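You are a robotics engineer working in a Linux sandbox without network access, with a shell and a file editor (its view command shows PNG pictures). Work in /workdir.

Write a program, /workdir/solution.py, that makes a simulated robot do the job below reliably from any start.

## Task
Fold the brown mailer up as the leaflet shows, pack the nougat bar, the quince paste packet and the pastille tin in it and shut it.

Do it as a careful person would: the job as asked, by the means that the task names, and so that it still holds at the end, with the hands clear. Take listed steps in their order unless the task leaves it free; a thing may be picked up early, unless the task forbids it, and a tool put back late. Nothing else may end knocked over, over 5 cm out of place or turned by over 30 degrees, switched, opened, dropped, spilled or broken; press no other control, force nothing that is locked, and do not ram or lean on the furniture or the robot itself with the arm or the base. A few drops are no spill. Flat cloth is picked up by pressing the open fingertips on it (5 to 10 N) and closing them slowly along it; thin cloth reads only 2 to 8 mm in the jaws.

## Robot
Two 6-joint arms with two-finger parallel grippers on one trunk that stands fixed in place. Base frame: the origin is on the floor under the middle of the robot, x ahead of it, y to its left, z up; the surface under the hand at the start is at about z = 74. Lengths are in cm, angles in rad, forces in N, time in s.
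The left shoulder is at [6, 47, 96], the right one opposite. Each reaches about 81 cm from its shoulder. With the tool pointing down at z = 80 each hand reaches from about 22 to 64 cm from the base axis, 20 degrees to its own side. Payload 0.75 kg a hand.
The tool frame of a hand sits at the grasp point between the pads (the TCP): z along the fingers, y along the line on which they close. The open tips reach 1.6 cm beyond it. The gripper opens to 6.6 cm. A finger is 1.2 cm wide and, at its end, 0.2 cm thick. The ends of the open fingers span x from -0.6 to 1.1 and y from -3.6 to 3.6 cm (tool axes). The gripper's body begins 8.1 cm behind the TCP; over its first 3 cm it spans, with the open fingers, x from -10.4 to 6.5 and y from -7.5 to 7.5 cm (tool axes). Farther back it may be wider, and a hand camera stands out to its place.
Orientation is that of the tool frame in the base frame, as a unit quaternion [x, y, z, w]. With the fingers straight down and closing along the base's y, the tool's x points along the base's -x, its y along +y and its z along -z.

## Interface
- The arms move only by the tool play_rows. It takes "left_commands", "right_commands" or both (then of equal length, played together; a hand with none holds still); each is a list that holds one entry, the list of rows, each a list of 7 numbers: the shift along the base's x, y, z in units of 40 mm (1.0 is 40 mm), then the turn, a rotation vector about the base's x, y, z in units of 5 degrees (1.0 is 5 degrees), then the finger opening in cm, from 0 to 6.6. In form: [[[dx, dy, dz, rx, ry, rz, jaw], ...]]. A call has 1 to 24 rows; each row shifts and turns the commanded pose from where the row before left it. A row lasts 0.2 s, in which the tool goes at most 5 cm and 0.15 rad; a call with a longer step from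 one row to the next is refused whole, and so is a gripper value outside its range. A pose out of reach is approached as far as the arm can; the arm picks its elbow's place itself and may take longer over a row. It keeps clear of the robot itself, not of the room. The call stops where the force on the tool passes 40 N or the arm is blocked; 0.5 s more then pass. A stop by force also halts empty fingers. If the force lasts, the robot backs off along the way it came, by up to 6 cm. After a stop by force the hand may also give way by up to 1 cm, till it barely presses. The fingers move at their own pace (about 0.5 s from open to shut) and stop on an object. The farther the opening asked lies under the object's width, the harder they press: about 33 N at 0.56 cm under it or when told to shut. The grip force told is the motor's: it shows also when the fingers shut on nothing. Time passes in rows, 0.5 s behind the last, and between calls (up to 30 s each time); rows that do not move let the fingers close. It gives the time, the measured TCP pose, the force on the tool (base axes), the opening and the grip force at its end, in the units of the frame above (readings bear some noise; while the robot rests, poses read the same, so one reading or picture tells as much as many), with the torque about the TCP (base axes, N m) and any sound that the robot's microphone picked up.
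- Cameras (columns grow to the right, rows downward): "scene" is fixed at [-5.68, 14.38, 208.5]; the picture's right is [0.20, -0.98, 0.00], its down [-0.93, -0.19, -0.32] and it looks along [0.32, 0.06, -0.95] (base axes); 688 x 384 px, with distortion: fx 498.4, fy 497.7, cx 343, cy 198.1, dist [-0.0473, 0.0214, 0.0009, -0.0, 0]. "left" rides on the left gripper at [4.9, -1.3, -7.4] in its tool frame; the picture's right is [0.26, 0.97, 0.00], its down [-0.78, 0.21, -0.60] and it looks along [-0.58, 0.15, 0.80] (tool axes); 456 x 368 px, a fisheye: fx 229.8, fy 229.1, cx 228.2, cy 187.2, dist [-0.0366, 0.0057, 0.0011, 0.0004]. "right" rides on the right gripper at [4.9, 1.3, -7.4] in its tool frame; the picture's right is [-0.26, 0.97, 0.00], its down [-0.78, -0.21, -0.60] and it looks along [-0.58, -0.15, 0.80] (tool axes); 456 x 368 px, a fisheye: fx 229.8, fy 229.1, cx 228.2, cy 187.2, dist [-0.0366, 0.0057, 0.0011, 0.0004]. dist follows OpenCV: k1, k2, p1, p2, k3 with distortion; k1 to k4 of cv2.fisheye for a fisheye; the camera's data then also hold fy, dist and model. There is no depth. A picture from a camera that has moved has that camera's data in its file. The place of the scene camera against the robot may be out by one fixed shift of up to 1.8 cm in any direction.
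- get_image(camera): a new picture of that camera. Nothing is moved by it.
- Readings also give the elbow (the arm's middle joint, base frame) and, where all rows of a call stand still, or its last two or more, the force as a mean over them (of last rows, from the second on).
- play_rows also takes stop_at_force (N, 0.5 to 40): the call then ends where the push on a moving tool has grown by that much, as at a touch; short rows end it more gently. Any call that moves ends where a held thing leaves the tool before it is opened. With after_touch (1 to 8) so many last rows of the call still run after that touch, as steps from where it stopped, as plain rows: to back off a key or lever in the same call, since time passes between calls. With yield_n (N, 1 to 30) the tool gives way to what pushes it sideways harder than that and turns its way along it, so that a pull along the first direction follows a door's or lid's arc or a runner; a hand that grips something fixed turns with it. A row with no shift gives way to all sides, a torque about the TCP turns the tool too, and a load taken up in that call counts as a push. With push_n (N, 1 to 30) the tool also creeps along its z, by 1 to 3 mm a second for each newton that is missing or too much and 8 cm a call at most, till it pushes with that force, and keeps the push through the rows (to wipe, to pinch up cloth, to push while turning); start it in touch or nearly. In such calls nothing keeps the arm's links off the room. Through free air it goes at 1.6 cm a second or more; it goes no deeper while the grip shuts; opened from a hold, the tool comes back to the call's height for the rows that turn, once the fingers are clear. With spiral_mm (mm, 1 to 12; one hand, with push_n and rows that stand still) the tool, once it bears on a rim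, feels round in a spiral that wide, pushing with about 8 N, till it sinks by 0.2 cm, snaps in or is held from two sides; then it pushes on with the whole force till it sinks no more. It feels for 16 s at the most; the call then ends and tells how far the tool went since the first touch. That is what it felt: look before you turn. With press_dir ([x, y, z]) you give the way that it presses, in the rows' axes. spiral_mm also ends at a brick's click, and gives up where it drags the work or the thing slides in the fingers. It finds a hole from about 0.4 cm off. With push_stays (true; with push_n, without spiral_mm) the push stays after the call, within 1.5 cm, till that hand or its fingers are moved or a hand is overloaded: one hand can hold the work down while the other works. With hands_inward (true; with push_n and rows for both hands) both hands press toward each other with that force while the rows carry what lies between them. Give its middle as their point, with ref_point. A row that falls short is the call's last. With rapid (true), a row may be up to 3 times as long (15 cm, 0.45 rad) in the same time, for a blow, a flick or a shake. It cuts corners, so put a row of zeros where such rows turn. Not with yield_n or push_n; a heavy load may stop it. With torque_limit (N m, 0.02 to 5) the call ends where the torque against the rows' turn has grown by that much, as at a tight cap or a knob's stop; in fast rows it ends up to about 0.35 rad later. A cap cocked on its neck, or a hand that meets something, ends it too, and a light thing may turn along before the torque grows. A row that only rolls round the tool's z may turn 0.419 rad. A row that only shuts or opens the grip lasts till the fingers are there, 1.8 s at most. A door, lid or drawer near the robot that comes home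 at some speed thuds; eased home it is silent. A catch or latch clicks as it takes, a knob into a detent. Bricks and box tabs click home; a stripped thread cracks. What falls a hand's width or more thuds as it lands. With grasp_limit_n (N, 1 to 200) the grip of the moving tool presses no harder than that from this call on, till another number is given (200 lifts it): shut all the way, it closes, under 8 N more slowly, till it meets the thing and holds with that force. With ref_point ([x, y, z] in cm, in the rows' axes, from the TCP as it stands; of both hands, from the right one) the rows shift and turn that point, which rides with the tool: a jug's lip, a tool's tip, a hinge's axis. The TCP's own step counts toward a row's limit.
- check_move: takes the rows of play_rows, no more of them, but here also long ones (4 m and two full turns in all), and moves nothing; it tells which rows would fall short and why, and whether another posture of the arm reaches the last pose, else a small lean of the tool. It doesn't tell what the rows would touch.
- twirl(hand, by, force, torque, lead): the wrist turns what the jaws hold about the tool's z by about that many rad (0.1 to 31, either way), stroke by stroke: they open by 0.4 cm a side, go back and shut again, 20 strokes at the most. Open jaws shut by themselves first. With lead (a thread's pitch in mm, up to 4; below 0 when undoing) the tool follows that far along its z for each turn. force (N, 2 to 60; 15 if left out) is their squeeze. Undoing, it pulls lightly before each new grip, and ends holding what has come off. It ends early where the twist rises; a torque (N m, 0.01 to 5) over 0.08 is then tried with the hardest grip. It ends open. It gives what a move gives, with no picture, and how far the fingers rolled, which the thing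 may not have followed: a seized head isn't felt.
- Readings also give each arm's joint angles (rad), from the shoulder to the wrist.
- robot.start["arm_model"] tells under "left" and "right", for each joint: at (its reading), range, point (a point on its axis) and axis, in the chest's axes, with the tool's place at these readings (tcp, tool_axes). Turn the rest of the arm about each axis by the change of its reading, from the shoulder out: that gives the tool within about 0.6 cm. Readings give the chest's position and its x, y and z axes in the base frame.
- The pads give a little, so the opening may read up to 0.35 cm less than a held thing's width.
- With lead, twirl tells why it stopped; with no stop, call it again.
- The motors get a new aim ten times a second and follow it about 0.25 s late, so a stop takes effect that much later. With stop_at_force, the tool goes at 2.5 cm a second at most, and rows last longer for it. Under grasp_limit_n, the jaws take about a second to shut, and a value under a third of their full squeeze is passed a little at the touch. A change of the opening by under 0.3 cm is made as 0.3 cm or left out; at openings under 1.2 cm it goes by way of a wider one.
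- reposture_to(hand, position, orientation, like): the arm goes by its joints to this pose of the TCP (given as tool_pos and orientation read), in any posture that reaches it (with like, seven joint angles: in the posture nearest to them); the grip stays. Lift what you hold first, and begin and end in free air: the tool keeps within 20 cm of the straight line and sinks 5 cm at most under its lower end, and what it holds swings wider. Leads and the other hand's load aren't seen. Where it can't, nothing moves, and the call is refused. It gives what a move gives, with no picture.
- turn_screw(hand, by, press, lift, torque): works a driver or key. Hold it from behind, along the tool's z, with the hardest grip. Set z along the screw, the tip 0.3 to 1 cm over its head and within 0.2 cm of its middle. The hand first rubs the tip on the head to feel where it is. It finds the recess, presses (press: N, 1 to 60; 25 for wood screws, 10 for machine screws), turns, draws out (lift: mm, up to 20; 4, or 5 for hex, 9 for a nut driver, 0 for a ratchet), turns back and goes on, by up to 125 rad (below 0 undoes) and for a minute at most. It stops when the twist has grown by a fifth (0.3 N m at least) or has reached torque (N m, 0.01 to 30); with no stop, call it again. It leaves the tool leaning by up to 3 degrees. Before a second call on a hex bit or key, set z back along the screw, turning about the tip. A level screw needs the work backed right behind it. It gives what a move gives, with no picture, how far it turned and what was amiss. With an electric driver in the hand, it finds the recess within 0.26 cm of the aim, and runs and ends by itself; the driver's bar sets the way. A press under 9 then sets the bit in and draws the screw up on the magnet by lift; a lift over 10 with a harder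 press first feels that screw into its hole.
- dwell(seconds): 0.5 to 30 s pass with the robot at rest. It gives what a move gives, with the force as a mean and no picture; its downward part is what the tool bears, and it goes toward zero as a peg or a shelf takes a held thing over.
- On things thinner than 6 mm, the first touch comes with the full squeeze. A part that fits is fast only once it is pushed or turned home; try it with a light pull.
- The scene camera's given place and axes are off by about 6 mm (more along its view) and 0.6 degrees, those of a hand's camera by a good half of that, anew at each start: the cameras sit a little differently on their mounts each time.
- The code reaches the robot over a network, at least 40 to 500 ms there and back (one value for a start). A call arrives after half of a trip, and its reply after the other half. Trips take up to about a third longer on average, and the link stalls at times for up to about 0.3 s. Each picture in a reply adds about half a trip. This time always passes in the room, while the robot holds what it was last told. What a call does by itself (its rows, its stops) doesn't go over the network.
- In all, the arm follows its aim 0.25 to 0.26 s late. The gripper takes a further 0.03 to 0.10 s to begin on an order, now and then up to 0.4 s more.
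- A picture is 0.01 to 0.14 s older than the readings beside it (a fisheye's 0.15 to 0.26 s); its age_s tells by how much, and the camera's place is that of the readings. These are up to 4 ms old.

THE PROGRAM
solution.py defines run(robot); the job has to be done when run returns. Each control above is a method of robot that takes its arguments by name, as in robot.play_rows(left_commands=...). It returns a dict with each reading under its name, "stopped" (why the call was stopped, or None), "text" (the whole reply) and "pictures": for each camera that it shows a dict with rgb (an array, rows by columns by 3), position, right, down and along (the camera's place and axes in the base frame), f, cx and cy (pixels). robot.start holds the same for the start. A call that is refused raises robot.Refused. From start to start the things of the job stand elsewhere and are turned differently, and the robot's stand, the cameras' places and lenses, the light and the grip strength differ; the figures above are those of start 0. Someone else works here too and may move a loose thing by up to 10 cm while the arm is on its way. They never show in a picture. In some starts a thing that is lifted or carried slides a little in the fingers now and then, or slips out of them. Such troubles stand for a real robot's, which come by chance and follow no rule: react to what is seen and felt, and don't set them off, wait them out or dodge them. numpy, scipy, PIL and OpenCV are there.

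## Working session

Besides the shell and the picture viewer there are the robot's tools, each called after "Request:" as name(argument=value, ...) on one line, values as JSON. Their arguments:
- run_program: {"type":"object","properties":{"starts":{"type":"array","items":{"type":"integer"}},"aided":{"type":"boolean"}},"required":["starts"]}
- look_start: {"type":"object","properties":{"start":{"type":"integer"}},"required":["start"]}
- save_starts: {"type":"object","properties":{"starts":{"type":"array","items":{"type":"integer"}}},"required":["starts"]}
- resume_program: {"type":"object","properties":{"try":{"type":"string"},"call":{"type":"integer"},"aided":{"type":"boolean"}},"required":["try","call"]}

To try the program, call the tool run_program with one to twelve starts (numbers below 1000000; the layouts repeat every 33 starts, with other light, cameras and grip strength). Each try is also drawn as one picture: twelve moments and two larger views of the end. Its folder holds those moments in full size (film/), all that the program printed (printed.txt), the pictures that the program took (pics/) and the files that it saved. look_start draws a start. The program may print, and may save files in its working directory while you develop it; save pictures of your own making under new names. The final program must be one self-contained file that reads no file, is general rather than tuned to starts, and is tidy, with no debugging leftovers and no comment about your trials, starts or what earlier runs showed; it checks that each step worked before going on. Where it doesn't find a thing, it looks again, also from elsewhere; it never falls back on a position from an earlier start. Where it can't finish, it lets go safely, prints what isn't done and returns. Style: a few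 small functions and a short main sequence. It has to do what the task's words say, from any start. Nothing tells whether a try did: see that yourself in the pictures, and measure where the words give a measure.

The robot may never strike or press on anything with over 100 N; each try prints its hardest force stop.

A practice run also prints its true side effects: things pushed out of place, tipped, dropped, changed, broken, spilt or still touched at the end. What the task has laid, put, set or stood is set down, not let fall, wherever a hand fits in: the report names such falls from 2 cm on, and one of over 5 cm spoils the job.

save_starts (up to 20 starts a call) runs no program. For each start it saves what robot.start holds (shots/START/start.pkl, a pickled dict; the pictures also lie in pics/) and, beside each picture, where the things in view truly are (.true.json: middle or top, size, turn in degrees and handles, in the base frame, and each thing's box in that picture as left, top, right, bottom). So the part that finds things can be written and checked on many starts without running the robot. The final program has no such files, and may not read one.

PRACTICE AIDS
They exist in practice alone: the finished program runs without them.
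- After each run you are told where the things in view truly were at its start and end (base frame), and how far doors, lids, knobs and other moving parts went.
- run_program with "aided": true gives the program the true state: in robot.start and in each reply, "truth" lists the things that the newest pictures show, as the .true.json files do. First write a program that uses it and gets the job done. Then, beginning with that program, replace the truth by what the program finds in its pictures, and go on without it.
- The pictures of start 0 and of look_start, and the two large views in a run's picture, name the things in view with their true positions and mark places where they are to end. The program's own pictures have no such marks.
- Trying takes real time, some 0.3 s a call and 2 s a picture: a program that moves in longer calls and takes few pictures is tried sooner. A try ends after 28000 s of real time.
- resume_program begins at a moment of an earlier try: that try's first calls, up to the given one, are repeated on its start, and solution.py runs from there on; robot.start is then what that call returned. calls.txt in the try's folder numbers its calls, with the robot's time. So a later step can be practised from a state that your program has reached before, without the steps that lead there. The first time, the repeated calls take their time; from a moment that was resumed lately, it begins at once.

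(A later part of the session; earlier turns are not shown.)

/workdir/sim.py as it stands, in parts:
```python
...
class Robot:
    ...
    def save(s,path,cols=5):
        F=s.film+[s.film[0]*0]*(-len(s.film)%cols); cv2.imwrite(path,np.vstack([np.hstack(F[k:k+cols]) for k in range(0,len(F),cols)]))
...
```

```bash
cd /workdir; sed -n 1,300p steps.py
```

```text
FLAT = {**dict.fromkeys(CREASES, 0.0), 'pose': np.zeros(4)}


def ramp(a, *knots):
    """Interpolate in a table whose first column is a."""
    return [np.interp(a, [k[0] for k in knots], column) for column in list(zip(*knots))[1:]]


def riding(panel, point, R, angles):
    """Where a point and axes given on the flat blank go when the creases take these angles."""
    S, t = fold({**FLAT, **angles})[panel]
    return S @ point + t, S @ R


def achieve(b, what, step, hand, least={}, now={}, tries=3):
    """Repeat a step till it ends well and the creases are seen beyond `least`; `now` is where it should leave them."""
    for b.again in range(tries):
        print('--', what, b.again, round(b.t))  #dev
        try:
            step(b, hand)
            fault = None
        except Failed as why:
            fault = why
            b.show('fault', hand, peek=True)  #dev
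            b.back_off()
        free = [h for h in HANDS if not b.holds(h)]
        b.away(*free)
        b.look(*free, now=now)
        b.show('out', hand)  #dev
        if not fault and all(b.x[name] > angle for name, angle in least.items()):
            return
        print(f'{what}: {fault or "not far enough"}')
    raise Failed(f'could not {what}')


def seek(b, name):
    """Where a good lies; if no camera shows it, the hands look from above the table."""
    for spot in (None, (36, 28), (44, 14), (28, 20)):
        if spot:
            b.travel({h: [(np.array([spot[0], -SIDE[h] * spot[1], TABLE + 24]), tool((0, SIDE[h]), 15, -X), 6.6)] for h in HANDS})
        found = [f for camera in ('scene', *HANDS) if (f := find_good(b.view(camera), b.x, name))]
        if found:
            return min(found, key=lambda f: f[2])[:2]
    raise Failed(f'the {name} is not to be seen')


def choose_grip(b, *places):
    """A hand, and its axes at each place (middle, turn), for holding a good across its width as upright as can be."""
    for tilt in (0, 12, -12, 25, -25, 40, -40):
        for hand in sorted(HANDS, key=lambda h: SIDE[h] * places[0][0][1]):
            options = [[R for R in (turn(Z, yaw + flip) @ tool((1, 0), tilt, X) for flip in (0, 180))
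                        if all(b.arm[hand].fits(middle + z * Z, R) for z in (0, 15 - middle[2] + TABLE))]
                       for middle, yaw in places]
            if all(options):
                return hand, *(min(Rs, key=lambda R: np.abs((middle + BULK @ R.T)[:, 0] - 38).max())
                               for Rs, (middle, _) in zip(options, places))
    raise Failed('a good is out of reach')


def pick_up(b, name, middle, turned, goal, yaw):
    """Close in on a good and grip it; gives the hand, and its axes for the goal."""
    for leeway in (1, 1, 1.5, 2.5):
        middle = np.r_[middle[:2], TABLE + 0.45]
        hand, R, S = choose_grip(b, (middle, turned), (goal, yaw))
        b.aside(OTHER[hand])
        b.travel({hand: [(middle + 14.5 * Z, R, 6.6), (middle + 8 * Z,)]})
        seen = find_good(b.view(hand), b.x, name)
        print('  good', name, hand, middle[:2], round(turned), seen and (seen[0][:2], round(seen[1]), round(float(seen[2]), 1)), b.truth.get(name, {}).get('centre'), b.truth.get(name, {}).get('yaw'))  #dev
        if seen and seen[2] < leeway and apart(seen[0], middle) < 3 and abs(off := (seen[1] - turned + 90) % 180 - 90) < 12:
            middle[:2] = seen[0][:2]
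            b.move({hand: [(middle + 4 * Z, turn(Z, off) @ R), (middle,)]}, step=1.5, rest=1, stop_at_force=25)
            b.grip(hand, 0, grasp_limit_n=7, rest=4)
            b.show(f'gripped {b.arm[hand].opening}', hand)  #dev
            b.move({hand: [(middle + 2 * Z,), (middle + 9.5 * Z,)]}, free=True)
            return hand, S
        b.move({hand: [(middle + 14.5 * Z,)]}, free=True)
        middle, turned = seen[:2] if seen else seek(b, name)
    raise Failed(f'the {name} could not be made out')


def carry(b, name, goal, yaw):
    """Take a good to a goal, coming in low from the side, and fetch it again if it gets lost on the way."""
    goal = goal + 0.55 * Z
    for _ in range(6):
        middle, turned = seek(b, name)
        if apart(middle, goal) < 5:
            return
        try:
            hand, S = pick_up(b, name, middle, turned, goal, yaw)
            arm, above = b.arm[hand], np.r_[goal[:2], TABLE + 10]
            if arm.opening > 1:
                b.travel({hand: [(np.r_[goal[0], -SIDE[hand] * max(21, abs(goal[1])), above[2]], S, 0)]})
            if arm.opening > 1:
                b.move({hand: [(above,)]}, rest=1, free=True)
            if held := arm.opening > 1:
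                b.move({hand: [(goal + 2.5 * Z,), (goal,)]}, step=1.5, rest=1, may_stop=True)
            b.grip(hand, GOODS[name][1] + 0.9, grasp_limit_n=200, rest=1)
            b.show(f'set {held} {b.truth.get(name, {}).get("centre")} {goal}', hand)  #dev
            b.move({hand: [(np.r_[arm.aim[0][:2], TABLE + 15],)]}, free=True)
            if held:
                return
            print(f'the {name} is not in the fingers')
        except Failed as why:
            print(why)
            b.back_off()
    raise Failed(f'could not carry the {name}')


def clear_room(b):
    """Move the goods that lie where the blank is to go."""
    for name in GOODS:
        middle, _ = seek(b, name)
        if -29 < middle[1] < 29:
            carry(b, name, np.array([48.5, -23, TABLE]), 0)


def pressing(b, hand, pose, spot):
    """The waypoint that puts the shut fingers on a spot of the blank at this pose, leaning as the reach asks."""
    tip = pose[:3] + turn(Z, pose[3]) @ (SIDE[hand] * spot[0], spot[1], 0.4)
    out = (tip - b.arm[hand].points[0])[:2]
    return tip, tool(out, *ramp(np.linalg.norm(out), (28, -20), (44, 0), (56, 20), (68, 45)), -X), 0


def drag(b, goal):
    """Slide the blank toward a pose, with a fingertip on each side of it."""
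    for share in (1.08, 0.5, 0.25):
        poses = np.linspace(b.x['pose'], b.x['pose'] + share * (goal - b.x['pose']), 6)
        spots = {h: next((s for s in ((14, 0), (12, 9), (11, 18.5), (19, 0), (12, -9))
                          if all(b.arm[h].fits(*pressing(b, h, p, s)[:2]) for p in poses[[0, -1]])), None) for h in HANDS}
        if all(spots.values()):
            break
    else:
        raise Failed('the blank is out of reach')
    print('  drag', share, spots, b.x['pose'])  #dev
    paths = {h: [pressing(b, h, p, spots[h]) for p in poses] for h in HANDS}
    b.away(*filter(b.holds, HANDS))
    b.travel({h: [(p[0][0] + 8 * Z, p[0][1], 0), (p[0][0] + 2 * Z,)] for h, p in paths.items()})
    b.move({h: [(p[0][0] + 0.6 * Z,), p[0], (*p[0], -6 * Z), *((*w, 3.5 * unit(p[-1][0] - p[0][0]) - 6 * Z) for w in p)]
            for h, p in paths.items()}, step=1.5, rest=1, may_stop=True)
    tips = {h: b.arm[h].pose()[0] for h in HANDS}
    b.x['pose'] = min(poses, key=lambda p: sum(apart(pressing(b, h, p, spots[h])[0], tips[h]) for h in HANDS))
    b.move({h: [(p, None, None, 0 * Z), (p + 2 * Z,), (p + 10 * Z, None, 6.6)] for h, p in tips.items()}, free=True, may_stop=True)
    b.look(*HANDS)


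def slide(b, goal):
    """Slide the box to a pose by a finished side wall."""
    hand = b.latched[0]
    steady(b, hand)
    b.go(hand, (None, None, None, 0 * Z))
    b.x['pose'] = goal
    b.go(hand, ((9, -0.5, 3), ASTRIDE), step=1.5, rest=1)
    b.let_go(hand)
    b.away(*HANDS)
    b.look(*HANDS)


def shift(b, goal):
    """Bring the mailer to a pose."""
    for _ in range(2 if b.latched else 6):
        if np.all(np.abs(b.x['pose'] - goal) < (0.8, 1.2, 1, 2.5)):
            return
        (slide if b.latched else drag)(b, goal)
    if np.any(np.abs(b.x['pose'] - goal) > (2, 3, 1, 6)):
        raise Failed('the mailer does not slide into place')


def lay_out(b, _):
    """Make room, and bring the blank to where both hands reach it."""
    b.calibrate()
    clear_room(b)
    b.away(*HANDS)
    b.look(*HANDS)
    shift(b, FIRST)
    b.calibrate()


def lift_edge(b, hand, edge, out, lean, top, squeeze, press, slide=0.5):
    """Crease a flat panel: one fingertip presses at the crease, the other nips the free edge, and the hand rolls up."""
    out = np.array([*out, 0.0])
    edge, axis = np.array([*edge, 0.55 * np.sin(np.radians(lean))]), np.cross(out, Z)
    along = axis * np.sign(axis @ (-1, 1, 0))
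    R = tool(along[:2], lean, -along)

    def outer(d, z, a):
        return finger(edge + d * out + z * Z, turn(axis, a) @ R, 6.6, out)

    b.away(OTHER[hand])
    b.fly(hand, outer(1, 6, -5), outer(0.7, 1.5, -5))
    b.look(hand)
    b.go(hand, outer(0.7, 0.8, -6), outer(0.7, 0, -6), (None, None, None, -2 * Z), outer(-slide, 0, -5), step=0.5, grasp_limit_n=squeeze)
    edge += out * min(0, (b.at(hand) - outer(0, 0, -5)[0]) @ out)
    b.go(hand, (*outer(-0.3, 0, -3), -9 * Z), (None, None, 6.2), angle=0.03, rest=2)
    b.log('shut', hand, edge, out)  #dev
    push = -np.clip(9 + press - b.arm[hand].force[2], 4, 24) * Z
    b.go(hand, (None, None, None, push), *[(*finger(edge - 6.6 * out + CARD * Z, turn(axis, a) @ R, 6.3, -out)[:2], 4)
                                           for a in (0, 1.5, 3, 6, top)], angle=0.05, may_stop=True)
    b.log(f'top {squeeze} {press}', hand, edge, out, True)  #dev
    if b.arm[hand].opening > 4.8:
        b.go(hand, (None, None, None, 0.5 * push), may_stop=True)
        b.grip(hand, 6.6, grasp_limit_n=200)
    p = b.at(hand)
    b.go(hand, (None, None, None, 0 * Z), (p + 0.2 * out + 0.5 * Z,))
    if press > 22:                          # card clings to a fingertip that has pressed so hard
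        b.hold(OTHER[hand], 4, 1, tool((-1, 0), 38), 16)
    b.go(hand, (p + 0.5 * out + 2 * Z,), (p + 2 * out + 6 * Z, None, 6.6), free=True, grasp_limit_n=200)
    b.away(hand)
    b.away(OTHER[hand])


def crease_flap(b, hand):
    shift(b, FIRST if hand == 'left' else SECOND)
    lift_edge(b, hand, (22.92, 0), (1, 0), 8, 44, *((5, 20), (6, 21), (4, 18))[b.again % 3])


def crease_wing(b, hand):
    shift(b, FIRST)
    lift_edge(b, hand, (13.9, 18.3), (1, 0), 36, 36, *((4, 18), (6, 21), (5, 18))[b.again % 3])


def crease_front(b, hand):
    shift(b, SECOND)
    lift_edge(b, hand, (6, -12.1), (0, -1), 30, 42, *((12, 26), (14, 26), (12, 23), (16, 28))[b.again % 4], 0.8)


def fold_front(b, hand):
    """Get a finger under the front wall and fold it far over, so that it springs back to upright."""
    def behind(a):
        r, low, tilt, jaw = ramp(a, (8, 6.1, 0.3, 8, 6.6), (20, 6.1, 1.2, 8, 6.6), (45, 6.2, 1.3, 8, 6.6), (70, 5.6, 0.3, 10, 5),
                                 (110, 5, 0, 15, 3), (150, 5.3, 0, 15, 2.2))
        p = polar(r, a) + polar(CARD / 2, a - 90) - (0, low)
        return finger((3.5, -5.65 - p[0], p[1] + CARD / 2), turn(Y, 27) @ tool((0, 1), tilt, X), jaw, -Y)

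    if b.x['front'] < 9:
        achieve(b, 'crease the front wall', crease_front, hand, {'front': 9}, {'front': 16}, 7)
    shift(b, SECOND)
    b.hold(OTHER[hand], -0.3, 2.6, tool((-1, 0), 38), 20)
    start = 8 if b.x['front'] < 45 else b.x['front'] - 20
    p, R, jaw = behind(start)
    b.fly(hand, (p + (0, -1.1, 7), R, jaw), (p + (0, -1.1, 1.5),))
    b.go(hand, (p - 1.1 * Y,), *map(behind, np.linspace(start, 95, 8)), step=1.2)
    b.show('front 95', hand, peek=True)  #dev
    top = b.pick(153, 155)
    b.go(hand, *map(behind, np.linspace(95, top, 6)), (None, None, None, (0, 2.5, -5)), step=1, rest=3, may_stop=True)
    b.show(f'front max {top}', hand, peek=True)  #dev
    b.wait(14)
    b.go(hand, (None, None, None, 0 * Z), *map(behind, (130, 105, 80)), step=2)
    b.away(*HANDS)


GRIP = np.array([10.2, 16.3, CARD / 2]), turn(Z, 10) @ tool((-1, 0), 90)    # on the wing


def carried(back, lid, wing):
    return riding('right wing', *GRIP, {'back': back, 'lid': lid, 'right wing': wing})


def take_wing(b, hand):
    """Pinch a wing, which stands a little off the table or, after a try that fell short, in the air."""
    p, R = carried(0, 0, 40)

    def under(u, z):
        return finger((u, p[1] + (u - p[0]) * R[1, 2] / R[0, 2], z), R, 6.6, X)

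    if b.x['back'] < 12:
        b.fly(hand, under(15.4, 4), under(14.9, 1.6))
        b.go(hand, under(14.6, 0.5), under(13.2, 0.5), under(p[0] + 0.6, 0.9), step=0.9)
        b.go(hand, (p, R, 0), step=0.7, rest=2)
    else:
        p, R = carried(b.x['back'], b.x['lid'], max(25, b.x[hand + ' wing']))
        b.fly(hand, (p - 7 * R[:, 2], R, 6))
        b.go(hand, (p,), step=1.5)
        b.grip(hand, 0, rest=2)
    b.show(f'pinch {b.arm[hand].opening}', hand)  #dev
    b.check_pinch(hand, 'wing')


def fold_back(b, hand):
    """Carry the lid forward by its wing, which folds the back wall far over."""
    if b.x['back'] < 12 and b.x[hand + ' wing'] < 7:
        achieve(b, 'crease a wing', crease_wing, hand, {hand + ' wing': 8}, {hand + ' wing': 15}, 6)
    shift(b, SECOND)
    b.hold(OTHER[hand], -3, -2.2, tool((-0.6, 1), 15, Y), 22)
    b.look(hand)
    take_wing(b, hand)
    knots = (0, 0, 40), (50, 0, 28), (68, 0, 20), (88, -8, -15), (107, -36, 3), (136, -82, 10)
    b.go(hand, *[carried(a, *ramp(a, *knots)) for a in np.linspace(max(0, b.x['back']), 136, 15)],
         (None, None, None, (0, -2, -6)), step=1.5, rest=3, may_stop=True)
    b.show('back max', hand, peek=True)  #dev
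    b.wait(12)
    b.go(hand, (*carried(120, -72, 10), None, 0 * Z), carried(104, -58, 10), carried(88, -42, 10), step=2)
    b.let_go(hand, 4.5)
    b.away(*HANDS)


ASTRIDE = tool((0, 1), 22)                  # one finger on each side of a side wall


def steady(b, hand):
    """Keep the box on the table with this hand: by its side wall once that is finished, else by the bottom."""
```

```bash
cd /workdir; sed -n 300,600p steps.py
```

```text
    """Keep the box on the table with this hand: by its side wall once that is finished, else by the bottom."""
    if b.holds(hand):
        return
    if hand in b.latched:
        b.fly(hand, ((9, -3.5, 10.5), ASTRIDE, 4), ((9, -2.3, 7.5),))
        b.go(hand, ((9, -0.5, 3),), step=1.5)
        b.grip(hand, 0, rest=1)
        b.check_pinch(hand, 'side wall')
        b.go(hand, (None, None, None, -17 * Z), rest=1, may_stop=True)
    else:
        b.hold(hand, 3.6, -2.2, tool((-1, 0), 28, X))
    b.show(f'steady {b.arm[hand].opening}', hand)  #dev
    b.look(OTHER[hand])


def fold_ears(b, hand):
    """Sweep the ears of one side inward with the shut fingers; w is 1 at the back and -1 at the front."""
    def behind(a):
        r, z = ramp(a, (30, 3.6, 1.6), (80, 3.6, 2.2), (160, 3.1, 1.3))
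        p = polar(r, a) + polar(0.7 if a < 60 else 0.35, a - 90)
        return (9 + p[0], w * (5.65 - p[1]), z), tool((-1, 0.2 + 0.2 * w), 45, (0, -1, 0.3 + 0.3 * w)), 0

    shift(b, SECOND)
    steady(b, OTHER[hand])
    for w, wall in ((1, 'back'), (-1, 'front')):
        ear = b.x[f'{hand} {wall} ear']
        if ear < 78:
            v = w * (8 + 4 / np.tan(np.radians(b.x[wall] - 4)) - 0.09 * min(0, ear))
            b.fly(hand, ((18, v, 8), *behind(0)[1:]), ((16.5, v, 2),))
            b.go(hand, ((12.6, v, 1.6),), *map(behind, np.linspace(0, 170, 15)), step=1.5, rest=1, may_stop=True)
            b.show('ear', hand, peek=True, at=(5, 0, 3), zoom=1.4)  #dev
            b.go(hand, behind(145), behind(120), behind(90), ((14, w * 2.5, 2.5),), ((19, w * 2.5, 6),), free=True)


def on_flap(outer, bend, along):
    """A place (u, z) on the outside of the inner wall, `along` from its crease."""
    return ((9.33, CARD / 2) + polar(6.51, outer) + polar(0.66, outer + bend / 2) + polar(along, outer + bend)
            + polar(CARD / 2, outer + bend - 90))


def round_wall(r, a):
    """The waypoint that puts the shut fingertips at this distance and angle from the outer wall's crease."""
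    u, z = polar(r, a)
    return (9.5 + u, 0, z + CARD / 2), tool((-1, 0), 48), 0


def raise_wall(b, hand):
    """Get under the flap's edge and swing it up; then push the outer wall itself upright, and let it spring back."""
    steady(b, OTHER[hand])
    chord = np.linalg.norm(on_flap(0, b.x[hand + ' top'] + b.x[hand + ' inner'], 6.42) - (9.5, 0))
    arc = [round_wall(chord - d, a) for d, a in ((0.6, 2.5), (1.2, 10), (1.6, 22), (2, 36), (2.3, 50), (2.4, 65), (2.4, 80))]
    b.fly(hand, round_wall(18, 40))
    b.fly(hand, round_wall(17, 15), round_wall(16, 7))
    b.go(hand, round_wall(14.5, 2.3), *arc, step=1)
    b.show('swung', hand, peek=True)  #dev
    b.go(hand, round_wall(11, 60), round_wall(11.5, 30), round_wall(9, 11), round_wall(7, 12))
    b.go(hand, *[round_wall(5.5, a) for a in (17, 30, 45, 60, 75, 88, 97)], step=1.1, may_stop=True)
    b.show('pushed', hand, peek=True)  #dev
    b.go(hand, round_wall(5.6, 80), round_wall(5.6, 55), round_wall(12, 35), free=True)


def hold_front(b, hand):
    """Pinch the front wall from above, stand it upright and press the box on the table with it."""
    def grip(off, a):
        R = turn(X, 90) @ tool((-1, 0), 12, X)
        return riding('front', (2, -9.4, CARD / 2) - off * R[:, 2], R, {'front': a})

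    a = (b.x['front'] + 90) / 2
    b.fly(hand, (*grip(10, a), 4.5), grip(5, a))
    b.go(hand, grip(0, a), step=1.5)
    b.grip(hand, 0, rest=2)
    b.check_pinch(hand, 'front wall')
    b.go(hand, (*grip(0, 93), None, -14 * Z), rest=1)
    b.show('front held', hand, peek=True)  #dev


def hold_back(b, hand):
    """Pinch the back wall from the side, across its flat ear, and stand it upright."""
    def grip(off, a):
        R = turn(X, -90) @ tool((-1, 0), 54, X)
        return riding('back', (7.6, 8.5, CARD / 2) - off * R[:, 2] * (1.2, 0.7, 0), R, {'back': a})

    a = b.x['back']
    p, R = grip(8, a)
    b.fly(hand, (p + (2, 0, 4), R, 5), (p,))
    b.go(hand, grip(0, a), step=1.5)
    b.grip(hand, 0, rest=2)
    b.check_pinch(hand, 'back wall')
    b.go(hand, (None, None, None, -5 * Z), (*grip(0, (a + 90) / 2), None, -9 * Z), grip(0, 91), angle=0.07, rest=2)
    b.show('upright', hand, peek=True, eye=(-18, -40, 30), at=(-9, 0, 6))  #dev


def square_up(b, hand):
    """Have this hand hold the back wall upright; the other keeps the box in place meanwhile."""
    b.away(*HANDS)
    b.look(*HANDS)
    hold_front(b, OTHER[hand])
    b.look(hand, now={'front': 90})
    hold_back(b, hand)
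    b.let_go(OTHER[hand])
    b.away(OTHER[hand])
    b.look(OTHER[hand], now={'front': 86, 'back': 91})


def tips(P, Q):
    """The waypoint that puts the inner fingertip at P and the outer at Q, both given as (u, z)."""
    d = np.subtract(Q, P)
    tilt = np.degrees(np.arctan2(-d[1], d[0]))
    v, lean = ramp(tilt, (5, -0.5, 22), (28, 0, 0))
    return (P[0] + d[0] / 2, v, P[1] + d[1] / 2), turn(Y, tilt) @ tool((0, 1), lean), np.hypot(*d)


def roll(b, hand):
    """Carry the flap up, over and down with one finger while the other backs the outer wall; work the tabs to their slots."""
    path = [*(round_wall(5.7, a) for a in (55, 70, 86)), tips((10, 7.6), (10.6, 5.8))]
    for bend, along, z in ((45, 3, 5.8), (70, 3, 5.2), (95, 3, 4.7), (120, 3.5, 4), (148, 4.6, 2.9)):
        path.append(tips(on_flap(88, bend, along), polar(z, 88) + (9.5, CARD / 2)))
    b.fly(hand, round_wall(18, 40))
    b.fly(hand, round_wall(18, 22), round_wall(15, 9))
    b.go(hand, round_wall(9, 11), round_wall(7, 12), round_wall(5.6, 20), round_wall(5.6, 35), step=1.5)
    b.go(hand, *path, step=0.7, may_stop=True)
    b.state_of('rolled', hand, True)  #dev
    b.wait(b.pick(0.5, 6, 6, 0.5))
    b.go(hand, ((9, -0.5, 3.1), turn(Y, -3) @ ASTRIDE, 1.2), step=0.4, angle=0.03, may_stop=True)
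    b.state_of('near', hand)  #dev
    b.grip(hand, 0, grasp_limit_n=8, rest=1)
    b.go(hand, ((9, -0.5, 2.4), None, None, -13 * Z), step=0.4, may_stop=True)
    b.state_of('wiped', hand)  #dev
    b.go(hand, ((9.5, -0.5, 2.2), turn(Y, -15) @ ASTRIDE), angle=0.04, rest=4, grasp_limit_n=200, may_stop=True)
    b.state_of('turned', hand)  #dev
    b.let_go(hand, 3.2)
    b.state_of('off', hand, True)  #dev


def press_wall(b, hand, u, v, force):
    """Lay the shut fingers across the top of a side wall, with their tips at u and v, and press."""
    b.fly(hand, ((u + 1, v, 11), tool((-1, 0), 48), 0), ((u, v, 8.2),))
    b.go(hand, ((u, v, 6.3), None, None, -force * Z), step=0.7, rest=2, may_stop=True)
    b.state_of('pressed', hand)  #dev


def latch(b, hand):
    """Roll a side wall over its ears, and press till the tabs are heard to click."""
    if not b.again:
        b.heard = ''
    if b.latched:
        steady(b, OTHER[hand])
    else:
        square_up(b, OTHER[hand])
    for _ in range(3):
        roll(b, hand)
        press_wall(b, hand, 7.2, 0, 14)
        b.go(hand, (None, None, None, 0 * Z), ((9, 0, 11),), free=True)
        if 'click' in b.heard:
            b.latched.append(hand)
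            b.x.update({'front': 89, 'back': 89, **{f'{hand} {n}': 90 for n in ('front ear', 'back ear', 'outer', 'top', 'inner')}})
            return
    raise Failed('the tabs do not click')


def fold_side(b, hand):
    ears = {f'{hand} {wall} ear': 85 for wall in ('front', 'back')}
    achieve(b, f'fold the {hand} ears', fold_ears, hand, dict.fromkeys(ears, 74), ears, 4)
    achieve(b, f'raise the {hand} wall', raise_wall, hand, {hand + ' outer': 38}, {hand + ' outer': 53, hand + ' inner': 25}, 4)
    achieve(b, f'latch the {hand} wall', latch, hand)
    if len(b.latched) == 1:
        b.let_go(OTHER[hand])
        b.away(*HANDS)
        b.look(*HANDS)


def draw_near(b, hand):
    """Slide the finished tray to where the hands reach round its lid."""
    if b.holds(hand):
        slide(b, THIRD)
    shift(b, THIRD)


def pack(b):
    for layer, name in enumerate(('nougat bar', 'quince paste packet', 'pastille tin')):
        b.look()
        carry(b, name, b.x['pose'][:3] + b.axes('right') @ (0, 0.2, CARD + layer * THICK), b.x['pose'][3])
    b.away(*HANDS)
    b.look(*HANDS, now={'lid': -44})
    b.show('packed', 'left')  #dev


WING = np.array([8.25, 20.1, CARD / 2]), X, frame(turn(Z, 20) @ -X, -Z)     # of each of the lid's flaps: a point of
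TUCK = np.array([3, 23.1, CARD / 2]), Y, frame(turn(Z, -45) @ -Y, Z)        # its crease, the way out, the tool's axes
UPRIGHT = -11                               # the lid's angle while its flaps are folded


def on_lid(flap, out, front, back, lid=UPRIGHT):
    """The waypoint that puts the fingertips this far out from a flap's crease and before the lid."""
    crease, way, R = flap
    return *riding('lid', crease + out * way + (front + back) / 2 * Z, R, {'back': 90, 'lid': lid}), front - back


def hold_lid(b, hand):
    """Pinch the lid across its wing, and stand it up."""
    lid = b.x['lid']
    b.fly(hand, on_lid(WING, 9, 3.3, -3.3, lid))
    b.go(hand, on_lid(WING, -2, 3.3, -3.3, lid), step=2)
    b.grip(hand, 0, rest=1)
    b.check_pinch(hand, 'lid')
    b.go(hand, (None, None, None, -3 * Z), *(on_lid(WING, -2, 0, 0, a) for a in np.linspace(lid, UPRIGHT, 4)),
         (None, None, None, -12 * Z), step=1.5, rest=1, may_stop=True)
    b.show(f'lid held {b.arm[hand].opening}', hand, peek=True, **LIDVIEW)  #dev


def bend_flap(b, hand, flap, radius, top):
    """Swing a flap forward with one finger, while the other stays behind the lid."""
    def behind(a):
        return on_lid(flap, *(polar(radius, a) + polar(CARD / 2, a - 90)), -0.6)

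    b.fly(hand, on_lid(flap, 10, -2, -2))
    b.go(hand, on_lid(flap, radius, -2, -2), *map(behind, np.linspace(0, top, 10)), step=1.3, may_stop=True)


def fold_wing(b, hand):
    """Fold a wing flat on the lid and keep the two pinched."""
    bend_flap(b, hand, WING, 3.6, 150)
    b.grip(hand, 0, rest=2)
    b.show(f'wing {b.arm[hand].opening}', hand, peek=True, **LIDVIEW)  #dev
    b.check_pinch(hand, 'folded wing', 0.33)


def fold_flaps(b, hand):
    """Crease both wings and the tuck, and then the lid itself, so that it stands forward."""
    other = OTHER[hand]
    hold_lid(b, hand)
    fold_wing(b, other)
    b.go(other, (None, None, None, -12 * Z), may_stop=True)
    b.let_go(hand, 5)
    b.go(hand, on_lid(WING, 10, 2.5, -2.5), free=True)
    fold_wing(b, hand)
    b.wait(12)
    b.let_go(hand, 6)
    bend_flap(b, hand, TUCK, 4.4, 110)
    b.show('tuck', hand, peek=True, **LIDVIEW)  #dev
    b.go(hand, on_lid(TUCK, 3, 3, -0.6), on_lid(TUCK, 8, 3, -0.6), free=True)
    b.away(hand)
    b.go(other, (None, None, None, -3 * Z), *(on_lid(WING, -2, 0, 0, a) for a in np.linspace(UPRIGHT, 52, 6)), may_stop=True)
    b.wait(5)
    b.show('forward', other, peek=True, **LIDVIEW)  #dev
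    b.go(other, on_lid(WING, -2, 0, 0, 35), on_lid(WING, -2, 0, 0, 18))
    b.let_go(other, 6)


def wedge(lid, tuck, off=0):
    """The waypoint that puts one fingertip on the lid and the other on its tuck."""
    place = fold({**FLAT, 'back': 89, 'lid': lid, 'tuck': tuck})
    P, Q = (place[n][0] @ (3, v, 0) + place[n][1] for n, v in (('lid', 20.1), ('tuck', 26.4)))
    R = turn(Q - P, *ramp(lid, (5, -55), (55, -10))) @ frame(np.cross(X, Q - P), Q - P)
    return (P + Q) / 2 - off * R[:, 2], R, np.linalg.norm(Q - P)


def pressing_lid(lid, pitch):
    """The waypoint that puts the rear one of the open fingers on the lid."""
    point, _ = riding('lid', (3, 20.1, 0), np.eye(3), {'back': 90, 'lid': lid})
    return finger(point, turn(X, pitch) @ tool((-1, 0), 10, X), 6, Y)


def tuck_in(b, hand):
    """Lower the lid with its tuck bent far enough to pass inside the front wall, and press it home."""
    lid, tuck, bent = b.x['lid'], b.x['tuck'], 122 + 5 * b.again
    press_wall(b, OTHER[hand], 7.7, -2.5, 15)
    if b.at(OTHER[hand])[2] < 5.8:
        raise Failed('the finger missed the side wall')
    b.look(hand)
    b.fly(hand, wedge(lid, tuck, 6))
    b.go(hand, wedge(lid, tuck, 1), *(wedge(a, tuck) for a in np.linspace(lid, max(lid, 44), 7)),
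         *(wedge(max(lid, 45), a) for a in np.linspace(tuck, bent, 4)), step=1.2, may_stop=True)
    b.show('wedged', hand, peek=True, **LIDVIEW)  #dev
    b.go(hand, wedge(57, bent), wedge(66, bent), step=1, may_stop=True)
    b.show('lid 66', hand, peek=True, **LIDVIEW)  #dev
    b.go(OTHER[hand], (None, None, None, 0 * Z), ((13, -2.5, 10),), free=True)
    b.go(hand, pressing_lid(68, 25), pressing_lid(80, 18), pressing_lid(91, 10), (None, None, None, -7 * Z), step=1, may_stop=True)
    b.show('home', hand, peek=True, **LIDVIEW)  #dev
    b.wait(12)
    b.away(*HANDS)
LIDVIEW = dict(eye=(30, -30, 32), at=(0, 2, 10), zoom=1.1)  #dev
```

```bash
cd /workdir; cat dev.py; echo -----; cat exp.py; echo -----; cat mk.py; echo -----; cat l.sh; ls
```

```text
import builtins, pickle, copy, base64, zlib
np.set_printoptions(suppress=True,precision=2,linewidth=200)
LOCAL='PAR' in globals()
LOG=open('log.txt','w')
def print(*a):
    builtins.print(*a,file=LOG,flush=True)
    if globals().get('ECHO'): builtins.print(*a)
SHORT={'front':'F','back':'B','lid':'lid','tuck':'tuck'}
for s_,S_ in (('left','L'),('right','R')):
    for a_,b_ in (('outer','o'),('top','t'),('inner','i'),('front ear','fe'),('back ear','be'),('wing','w')): SHORT[s_+' '+a_]=S_+b_
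def crease_name(n): return n[13:].replace('wall top','top').replace(' wall','').replace(' flap','').replace('lid wing','wing')
def devify(Base):
  class Dev(Base):
    def __init__(s,robot):
        s.truth={}; s.fresh=set(); s.t=0; s.calls=0; s.shots=[]; s.looks=[]; s.lags=[]; s.marks={}; s.stops=0; s.take(robot.start); s.model={k:robot.start.get(k) for k in robot.start if k not in('pictures','truth')}; super().__init__(robot)
    def take(s,rep):
        s.fresh=set()
        for t in rep.get('truth',[]) or []: s.truth[t['name']]=t; s.fresh.add(t['name'])
    def note(s,rep):
        super().note(rep); s.last={k:np.array(v) for k,v in rep.items() if k.endswith('torque')}; s.take(rep); s.t=rep['time_s']; s.calls+=1
        x=[l for l in rep['text'].split('\n') if l and not l.startswith(('left_','right_','chest','time_s','left joints','right joints','stopped','stops so far','left hand out','right hand out','scene','picture'))]
        if x: print('TEXT',x)
        if 'out of reach' in rep['text']: print('TEXT',[l for l in rep['text'].split('\n') if 'out of reach' in l])
    def move(s,paths,**k):
        t0={h:s.arm[h].told for h in paths}; free=k.pop('free',False); super().move(paths,**k)
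        for h in paths if free else ():
            a=s.arm[h]; t=a.told; d=dict(h=h,t=s.t,q=a.q,told=t,way=a.way,run=a.goal-a.turned); a.settle(); s.lags.append({**d,'new':a.told})
    def ang(s): return {crease_name(n):t['now'] for n,t in s.truth.items() if 'now' in t}
    def pose(s): m=s.truth['brown mailer']; return np.array([*m['centre'][:2],74,m['yaw']])
    def cheat(s): s.x.update(s.ang())
    def picture(s,c):
        rep=s.robot.get_image(camera=c); s.calls+=1; s.take(rep); s.heard+=rep['text']
        return rep['pictures'][c]
    def view(s,c):
        v=super().view(c)
        if not LOCAL:
            s.shots.append(dict(cam=c,pic={**v.data,'rgb':cv2.imencode('.png',np.asarray(v.data['rgb']))[1]},q=getattr(v,'q',None),opening=getattr(v,'opening',None),x=dict(s.x),ang=s.ang(),fresh={crease_name(n) for n in s.fresh},truth=dict(s.truth),t=s.t,tag=getattr(s,'tag','')))
        return v
    def mark(s,name):
        d={k:v for k,v in s.__dict__.items() if k not in('robot','arm','shots','marks','lags','looks')}; d['heard']=''
        s.marks[name]=copy.deepcopy(dict(job=d,arm={h:a.__dict__ for h,a in s.arm.items()})); print('==',name,s.calls,round(s.t))
        if LOCAL: s.robot.store(name,s.marks[name])
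    @classmethod
    def restore(cls,robot,mark):
        s=cls.__new__(cls); s.__dict__.update(mark['job']); s.robot=robot; s.shots=[]; s.looks=[]; s.lags=[]; s.marks={}; s.arm={}; s.stops=0
        for h,d in mark['arm'].items(): s.arm[h]=Arm.__new__(Arm); s.arm[h].__dict__.update(d); 'goal' in d or s.arm[h].forget()
        return s
    def dump(s): pickle.dump(dict(model=s.model,shots=s.shots,lags=s.lags,looks=s.looks),open('views.pkl','wb')); pickle.dump(s.marks,open('marks.pkl','wb'))
    def state(s):
        m=s.truth.get('brown mailer')
        if not m: return ''
        d=(s.x['pose']-s.pose()-s.bias)[[0,1,3]]; out=[]; said=s.__dict__.setdefault('said',{})
        for n,t in s.truth.items():
            if 'now' in t and abs(t['now']-said.get(n,0))>2.5: said[n]=t['now']; out.append(f"{SHORT[crease_name(n)]}={t['now']:.0f}")
        return (f"box{d.round(1)}" if (abs(d)>[.35,.35,1.5]).any() else '')+('t%.0f '%m['tilt'] if m['tilt']>1.5 else ' ')+' '.join(out)
    def show(s,tag,h,snap=True,peek=False,**kw):
        a=s.arm[h]; s.tag=tag
        if peek and not LOCAL: s.view('scene')
        e=s.at(h)-s.aim(h); F=a.force@s.axes(h); print(tag,h[0],*(['e',e.round(1)] if abs(e).max()>.35 else []),*(['F',F.round()] if abs(F).max()>13 else []),s.state())
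        if snap and LOCAL: s.robot.snap(tag,**kw)
  return Dev
def play(Job,robot,STEPS):
    R=globals().get('RESUME') if LOCAL or robot.start['time_s']>1 else None; names=[n for n,_ in STEPS]; last=globals().get('LAST') or names[-1]
    b=Job.restore(robot,R[1]) if R else Job(robot)
    try:
        for name,step in STEPS[names.index(R[0]) if R else 0:names.index(last)+1]: b.mark(name); step(b)
        b.mark((names+['last'])[names.index(last)+1])
        print('DONE',{SHORT[k]:v for k,v in b.ang().items()})
    except Failed as e: print('FAILED',e); b.show('failed','right',peek=True); b.back_off()
    except Exception:
        import traceback; print(traceback.format_exc())
    finally: print('time',b.t); b.dump()
-----
class Job(devify(Hands)):
    bias=np.zeros(4); seed=0; said={}
    def look(s,*cams,now={}):
        k=len(s.shots); prior=dict(s.x)
        if not LOCAL: s.picture('scene')
        s.cheat(); n=super().look(*cams); d=s.x['pose']-s.pose()-s.bias; print('  look',n,d[[0,1,3]])
        if not LOCAL: s.looks.append(dict(shots=list(range(k,len(s.shots))),prior=prior,now=now,bias=s.bias,t=s.t,pose=s.pose(),ang=s.ang()))
        if np.abs(d[:2]).max()>.6 or abs(d[3])>2.5: s.x['pose']=s.pose()+s.bias; print('  LOST',d)
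    def calibrate(b):
        super().calibrate(); b.bias = b.x['pose'] - b.pose(); b.seed = b.seed or int(abs(b.bias[3]) * 1e4); print('calib', b.bias, np.degrees(b.x['left joints']), np.degrees(b.x['right joints']))
    def state_of(s,tag,h,peek=False):
        s.said={k:v for k,v in s.said.items() if h+' wall top' not in k and h+' inner' not in k}; s.show(f'{tag} {s.arm[h].opening} z{s.at(h)[2]:.1f}',h,peek,peek)
    def order(s,*V): i=PAR.get('var',0) if LOCAL else s.seed; return [V[(i+j)%len(V)] for j in range(len(V))]
    def pick(s,*V): return s.order(*V)[0]
    def log(s,tag,hand,edge,out,snap=False):
        a=s.arm[hand]; R=s.axes(hand).T@a.pose()[1]; y=R[:,1]*np.sign(R[:,1]@out); o=s.at(hand)+y*a.opening/2-edge
        print('  ',tag,'jaw',a.opening,'out %.2f z %.2f'%(o@out,o[2]),'F',(a.force@s.axes(hand)).round(),s.state())
        if snap and LOCAL: s.robot.snap(tag)
def sides(b):
    achieve(b, 'crease the left flap', crease_flap, 'left', {'left inner': 10}, {'left inner': 19}, 6)
    achieve(b, 'crease a wing', crease_wing, 'right', {'right wing': 8}, {'right wing': 15}, 6)
    achieve(b, 'crease the right flap', crease_flap, 'right', {'right inner': 10}, {'right inner': 19}, 6)
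STEPS=[('place',lambda b:achieve(b, 'lay the blank out', lay_out, 'right')),('sides',sides),
 ('front',lambda b:achieve(b, 'fold the front wall', fold_front, 'right', {'front': 80}, {'front': 87, 'left front ear': -14, 'right front ear': -14})),
 ('back',lambda b:achieve(b, 'fold the back wall', fold_back, 'right', {'back': 62}, {'back': 72, 'lid': -44, 'right wing': 5})),
 ('right',lambda b:fold_side(b,'right')),('left',lambda b:fold_side(b,'left')),('near',lambda b:achieve(b, 'draw the tray near', draw_near, 'right')),('pack',pack),
 ('flaps',lambda b:achieve(b, 'fold the flaps of the lid', fold_flaps, 'left', {'tuck': 35}, {'lid': 12, 'tuck': 55, 'left wing': 103, 'right wing': 103})),
 ('shut',lambda b:achieve(b, 'shut the lid', tuck_in, 'left', {'lid': 82}, {'lid': 90, 'tuck': 88}, 4))]
def run(robot): play(Job,robot,STEPS)
if LOCAL and PAR.get('yaw'): SECOND[3]=PAR['yaw']
-----
"""python mk.py [RUN STEP] [to=STEP] [NAME=val]: write solution.py (dev build), to be resumed from that run's mark"""
import sys,pickle,base64,zlib
a=[x for x in sys.argv[1:] if '=' not in x]; kw=dict(x.split('=') for x in sys.argv[1:] if '=' in x)
name=kw.pop('as',a[1] if a else None)
src='\n\n'.join(open(p).read() for p in open('parts').read().split())+f"\nLAST={kw.pop('to',None)!r}\n"+''.join(f'{k}={v}\n' for k,v in kw.items())
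if a:
    m=pickle.load(open(f'runs/{a[0]}/marks.pkl','rb'))[a[1]]; print('resume at call',m['job']['calls'],'t',m['job']['t'])
    src+=f"RESUME={name!r},pickle.loads(zlib.decompress(base64.b64decode({base64.b64encode(zlib.compress(pickle.dumps(m)))!r})))\n"
open('solution.py','w').write(src)
-----
#!/bin/bash
python loc.py "$@" | cut -c1-150 | grep -v "^drag\|look\|^down\|^in " | awk '/!!/{k=$4" "$5" "$6" "$7" "$8; if(s[k]++)next}1' | head -${N:-45}
build.py
cam.py
comp.py
dev.py
es.py
ev.py
exp.py
exp2.py
exp_.py
exp_main.py
fake.py
fing.py
fing2.py
fing3.py
fitfric.py
fitk.py
hands.py
jt.py
kin.py
l.sh
lg.sh
lib0.py
lk.py
loc.py
log.txt
look1.py
mk.py
mont.py
motion.py
old
parts
pics
pnp.py
prim.py
rp.py
rq.py
runs
shots
sim.py
solution.py
start0
steps.py
sv.py
tmp
top.py
tr.py
vision.py
vt.py
vt2.py
```

```bash
cd /workdir; mkdir -p old/c17; cp motion.py vision.py hands.py steps.py dev.py exp.py look1.py old/c17/; ls shots | tr '\n' ' '; ls shots/4 shots/4/pics; ls runs | tail -14; grep -h "body" runs/042*/log.txt | cut -c1-300 | head; python - <<'E'
from PIL import Image
import glob
ims=[Image.open(glob.glob(f'shots/{s}/pics/*scene.png')[0]) for s in (0,1,4,10,30,17)]
W=Image.new('RGB',(688*2,384*3))
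for i,m in enumerate(ims): W.paste(m,(688*(i%2),384*(i//2)))
W.save('tmp/a.png')
E
```

```text
0 1 10 11 12 13 14 15 16 17 18 19 2 20 21 22 23 24 25 26 27 28 29 3 30 31 32 4 5 6 7 8 9 shots/4:
pics
start.pkl

shots/4/pics:
000_left.json
000_left.png
000_left.true.json
000_right.json
000_right.png
000_right.true.json
000_scene.json
000_scene.png
000_scene.true.json
041_start8
041_start9
042_start16
042_start17
042_start18
042_start19
042_start20
042_start21
042_start22
042_start23
042_start24
042_start25
042_start27
042_start28
TEXT ["right hand out of reach, approached as far as the arm can: row 2 (row 2: the arm would meet the robot's body; short by 0.4 cm and 0.0 rad)"]
TEXT ["right hand out of reach, approached as far as the arm can: row 2 (row 2: the arm would meet the robot's body; short by 0.5 cm and 0.0 rad)"]
TEXT ["right hand out of reach, approached as far as the arm can: row 2 (row 2: the arm would meet the robot's body; short by 0.4 cm and 0.0 rad)"]
TEXT ["right hand out of reach, approached as far as the arm can: row 2 (row 2: the arm would meet the robot's body; short by 0.4 cm and 0.0 rad)"]
TEXT ["right hand out of reach, approached as far as the arm can: row 2 (row 2: the arm would meet the robot's body; short by 0.4 cm and 0.0 rad)"]
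TEXT ["right hand out of reach, approached as far as the arm can: row 2 (row 2: the arm would meet the robot's body; short by 0.5 cm and 0.0 rad)"]
TEXT ["right hand out of reach, approached as far as the arm can: row 2 (row 2: the arm would meet the robot's body; short by 0.5 cm and 0.0 rad)"]
TEXT ["right hand out of reach, approached as far as the arm can: row 2 (row 2: the arm would meet the robot's body; short by 0.4 cm and 0.0 rad)"]
TEXT ["right hand out of reach, approached as far as the arm can: row 2 (row 2: the arm would meet the robot's body; short by 0.4 cm and 0.0 rad)"]
TEXT ["right hand out of reach, approached as far as the arm can: row 2 (row 2: the arm would meet the robot's body; short by 0.6 cm and 0.0 rad)"]
```

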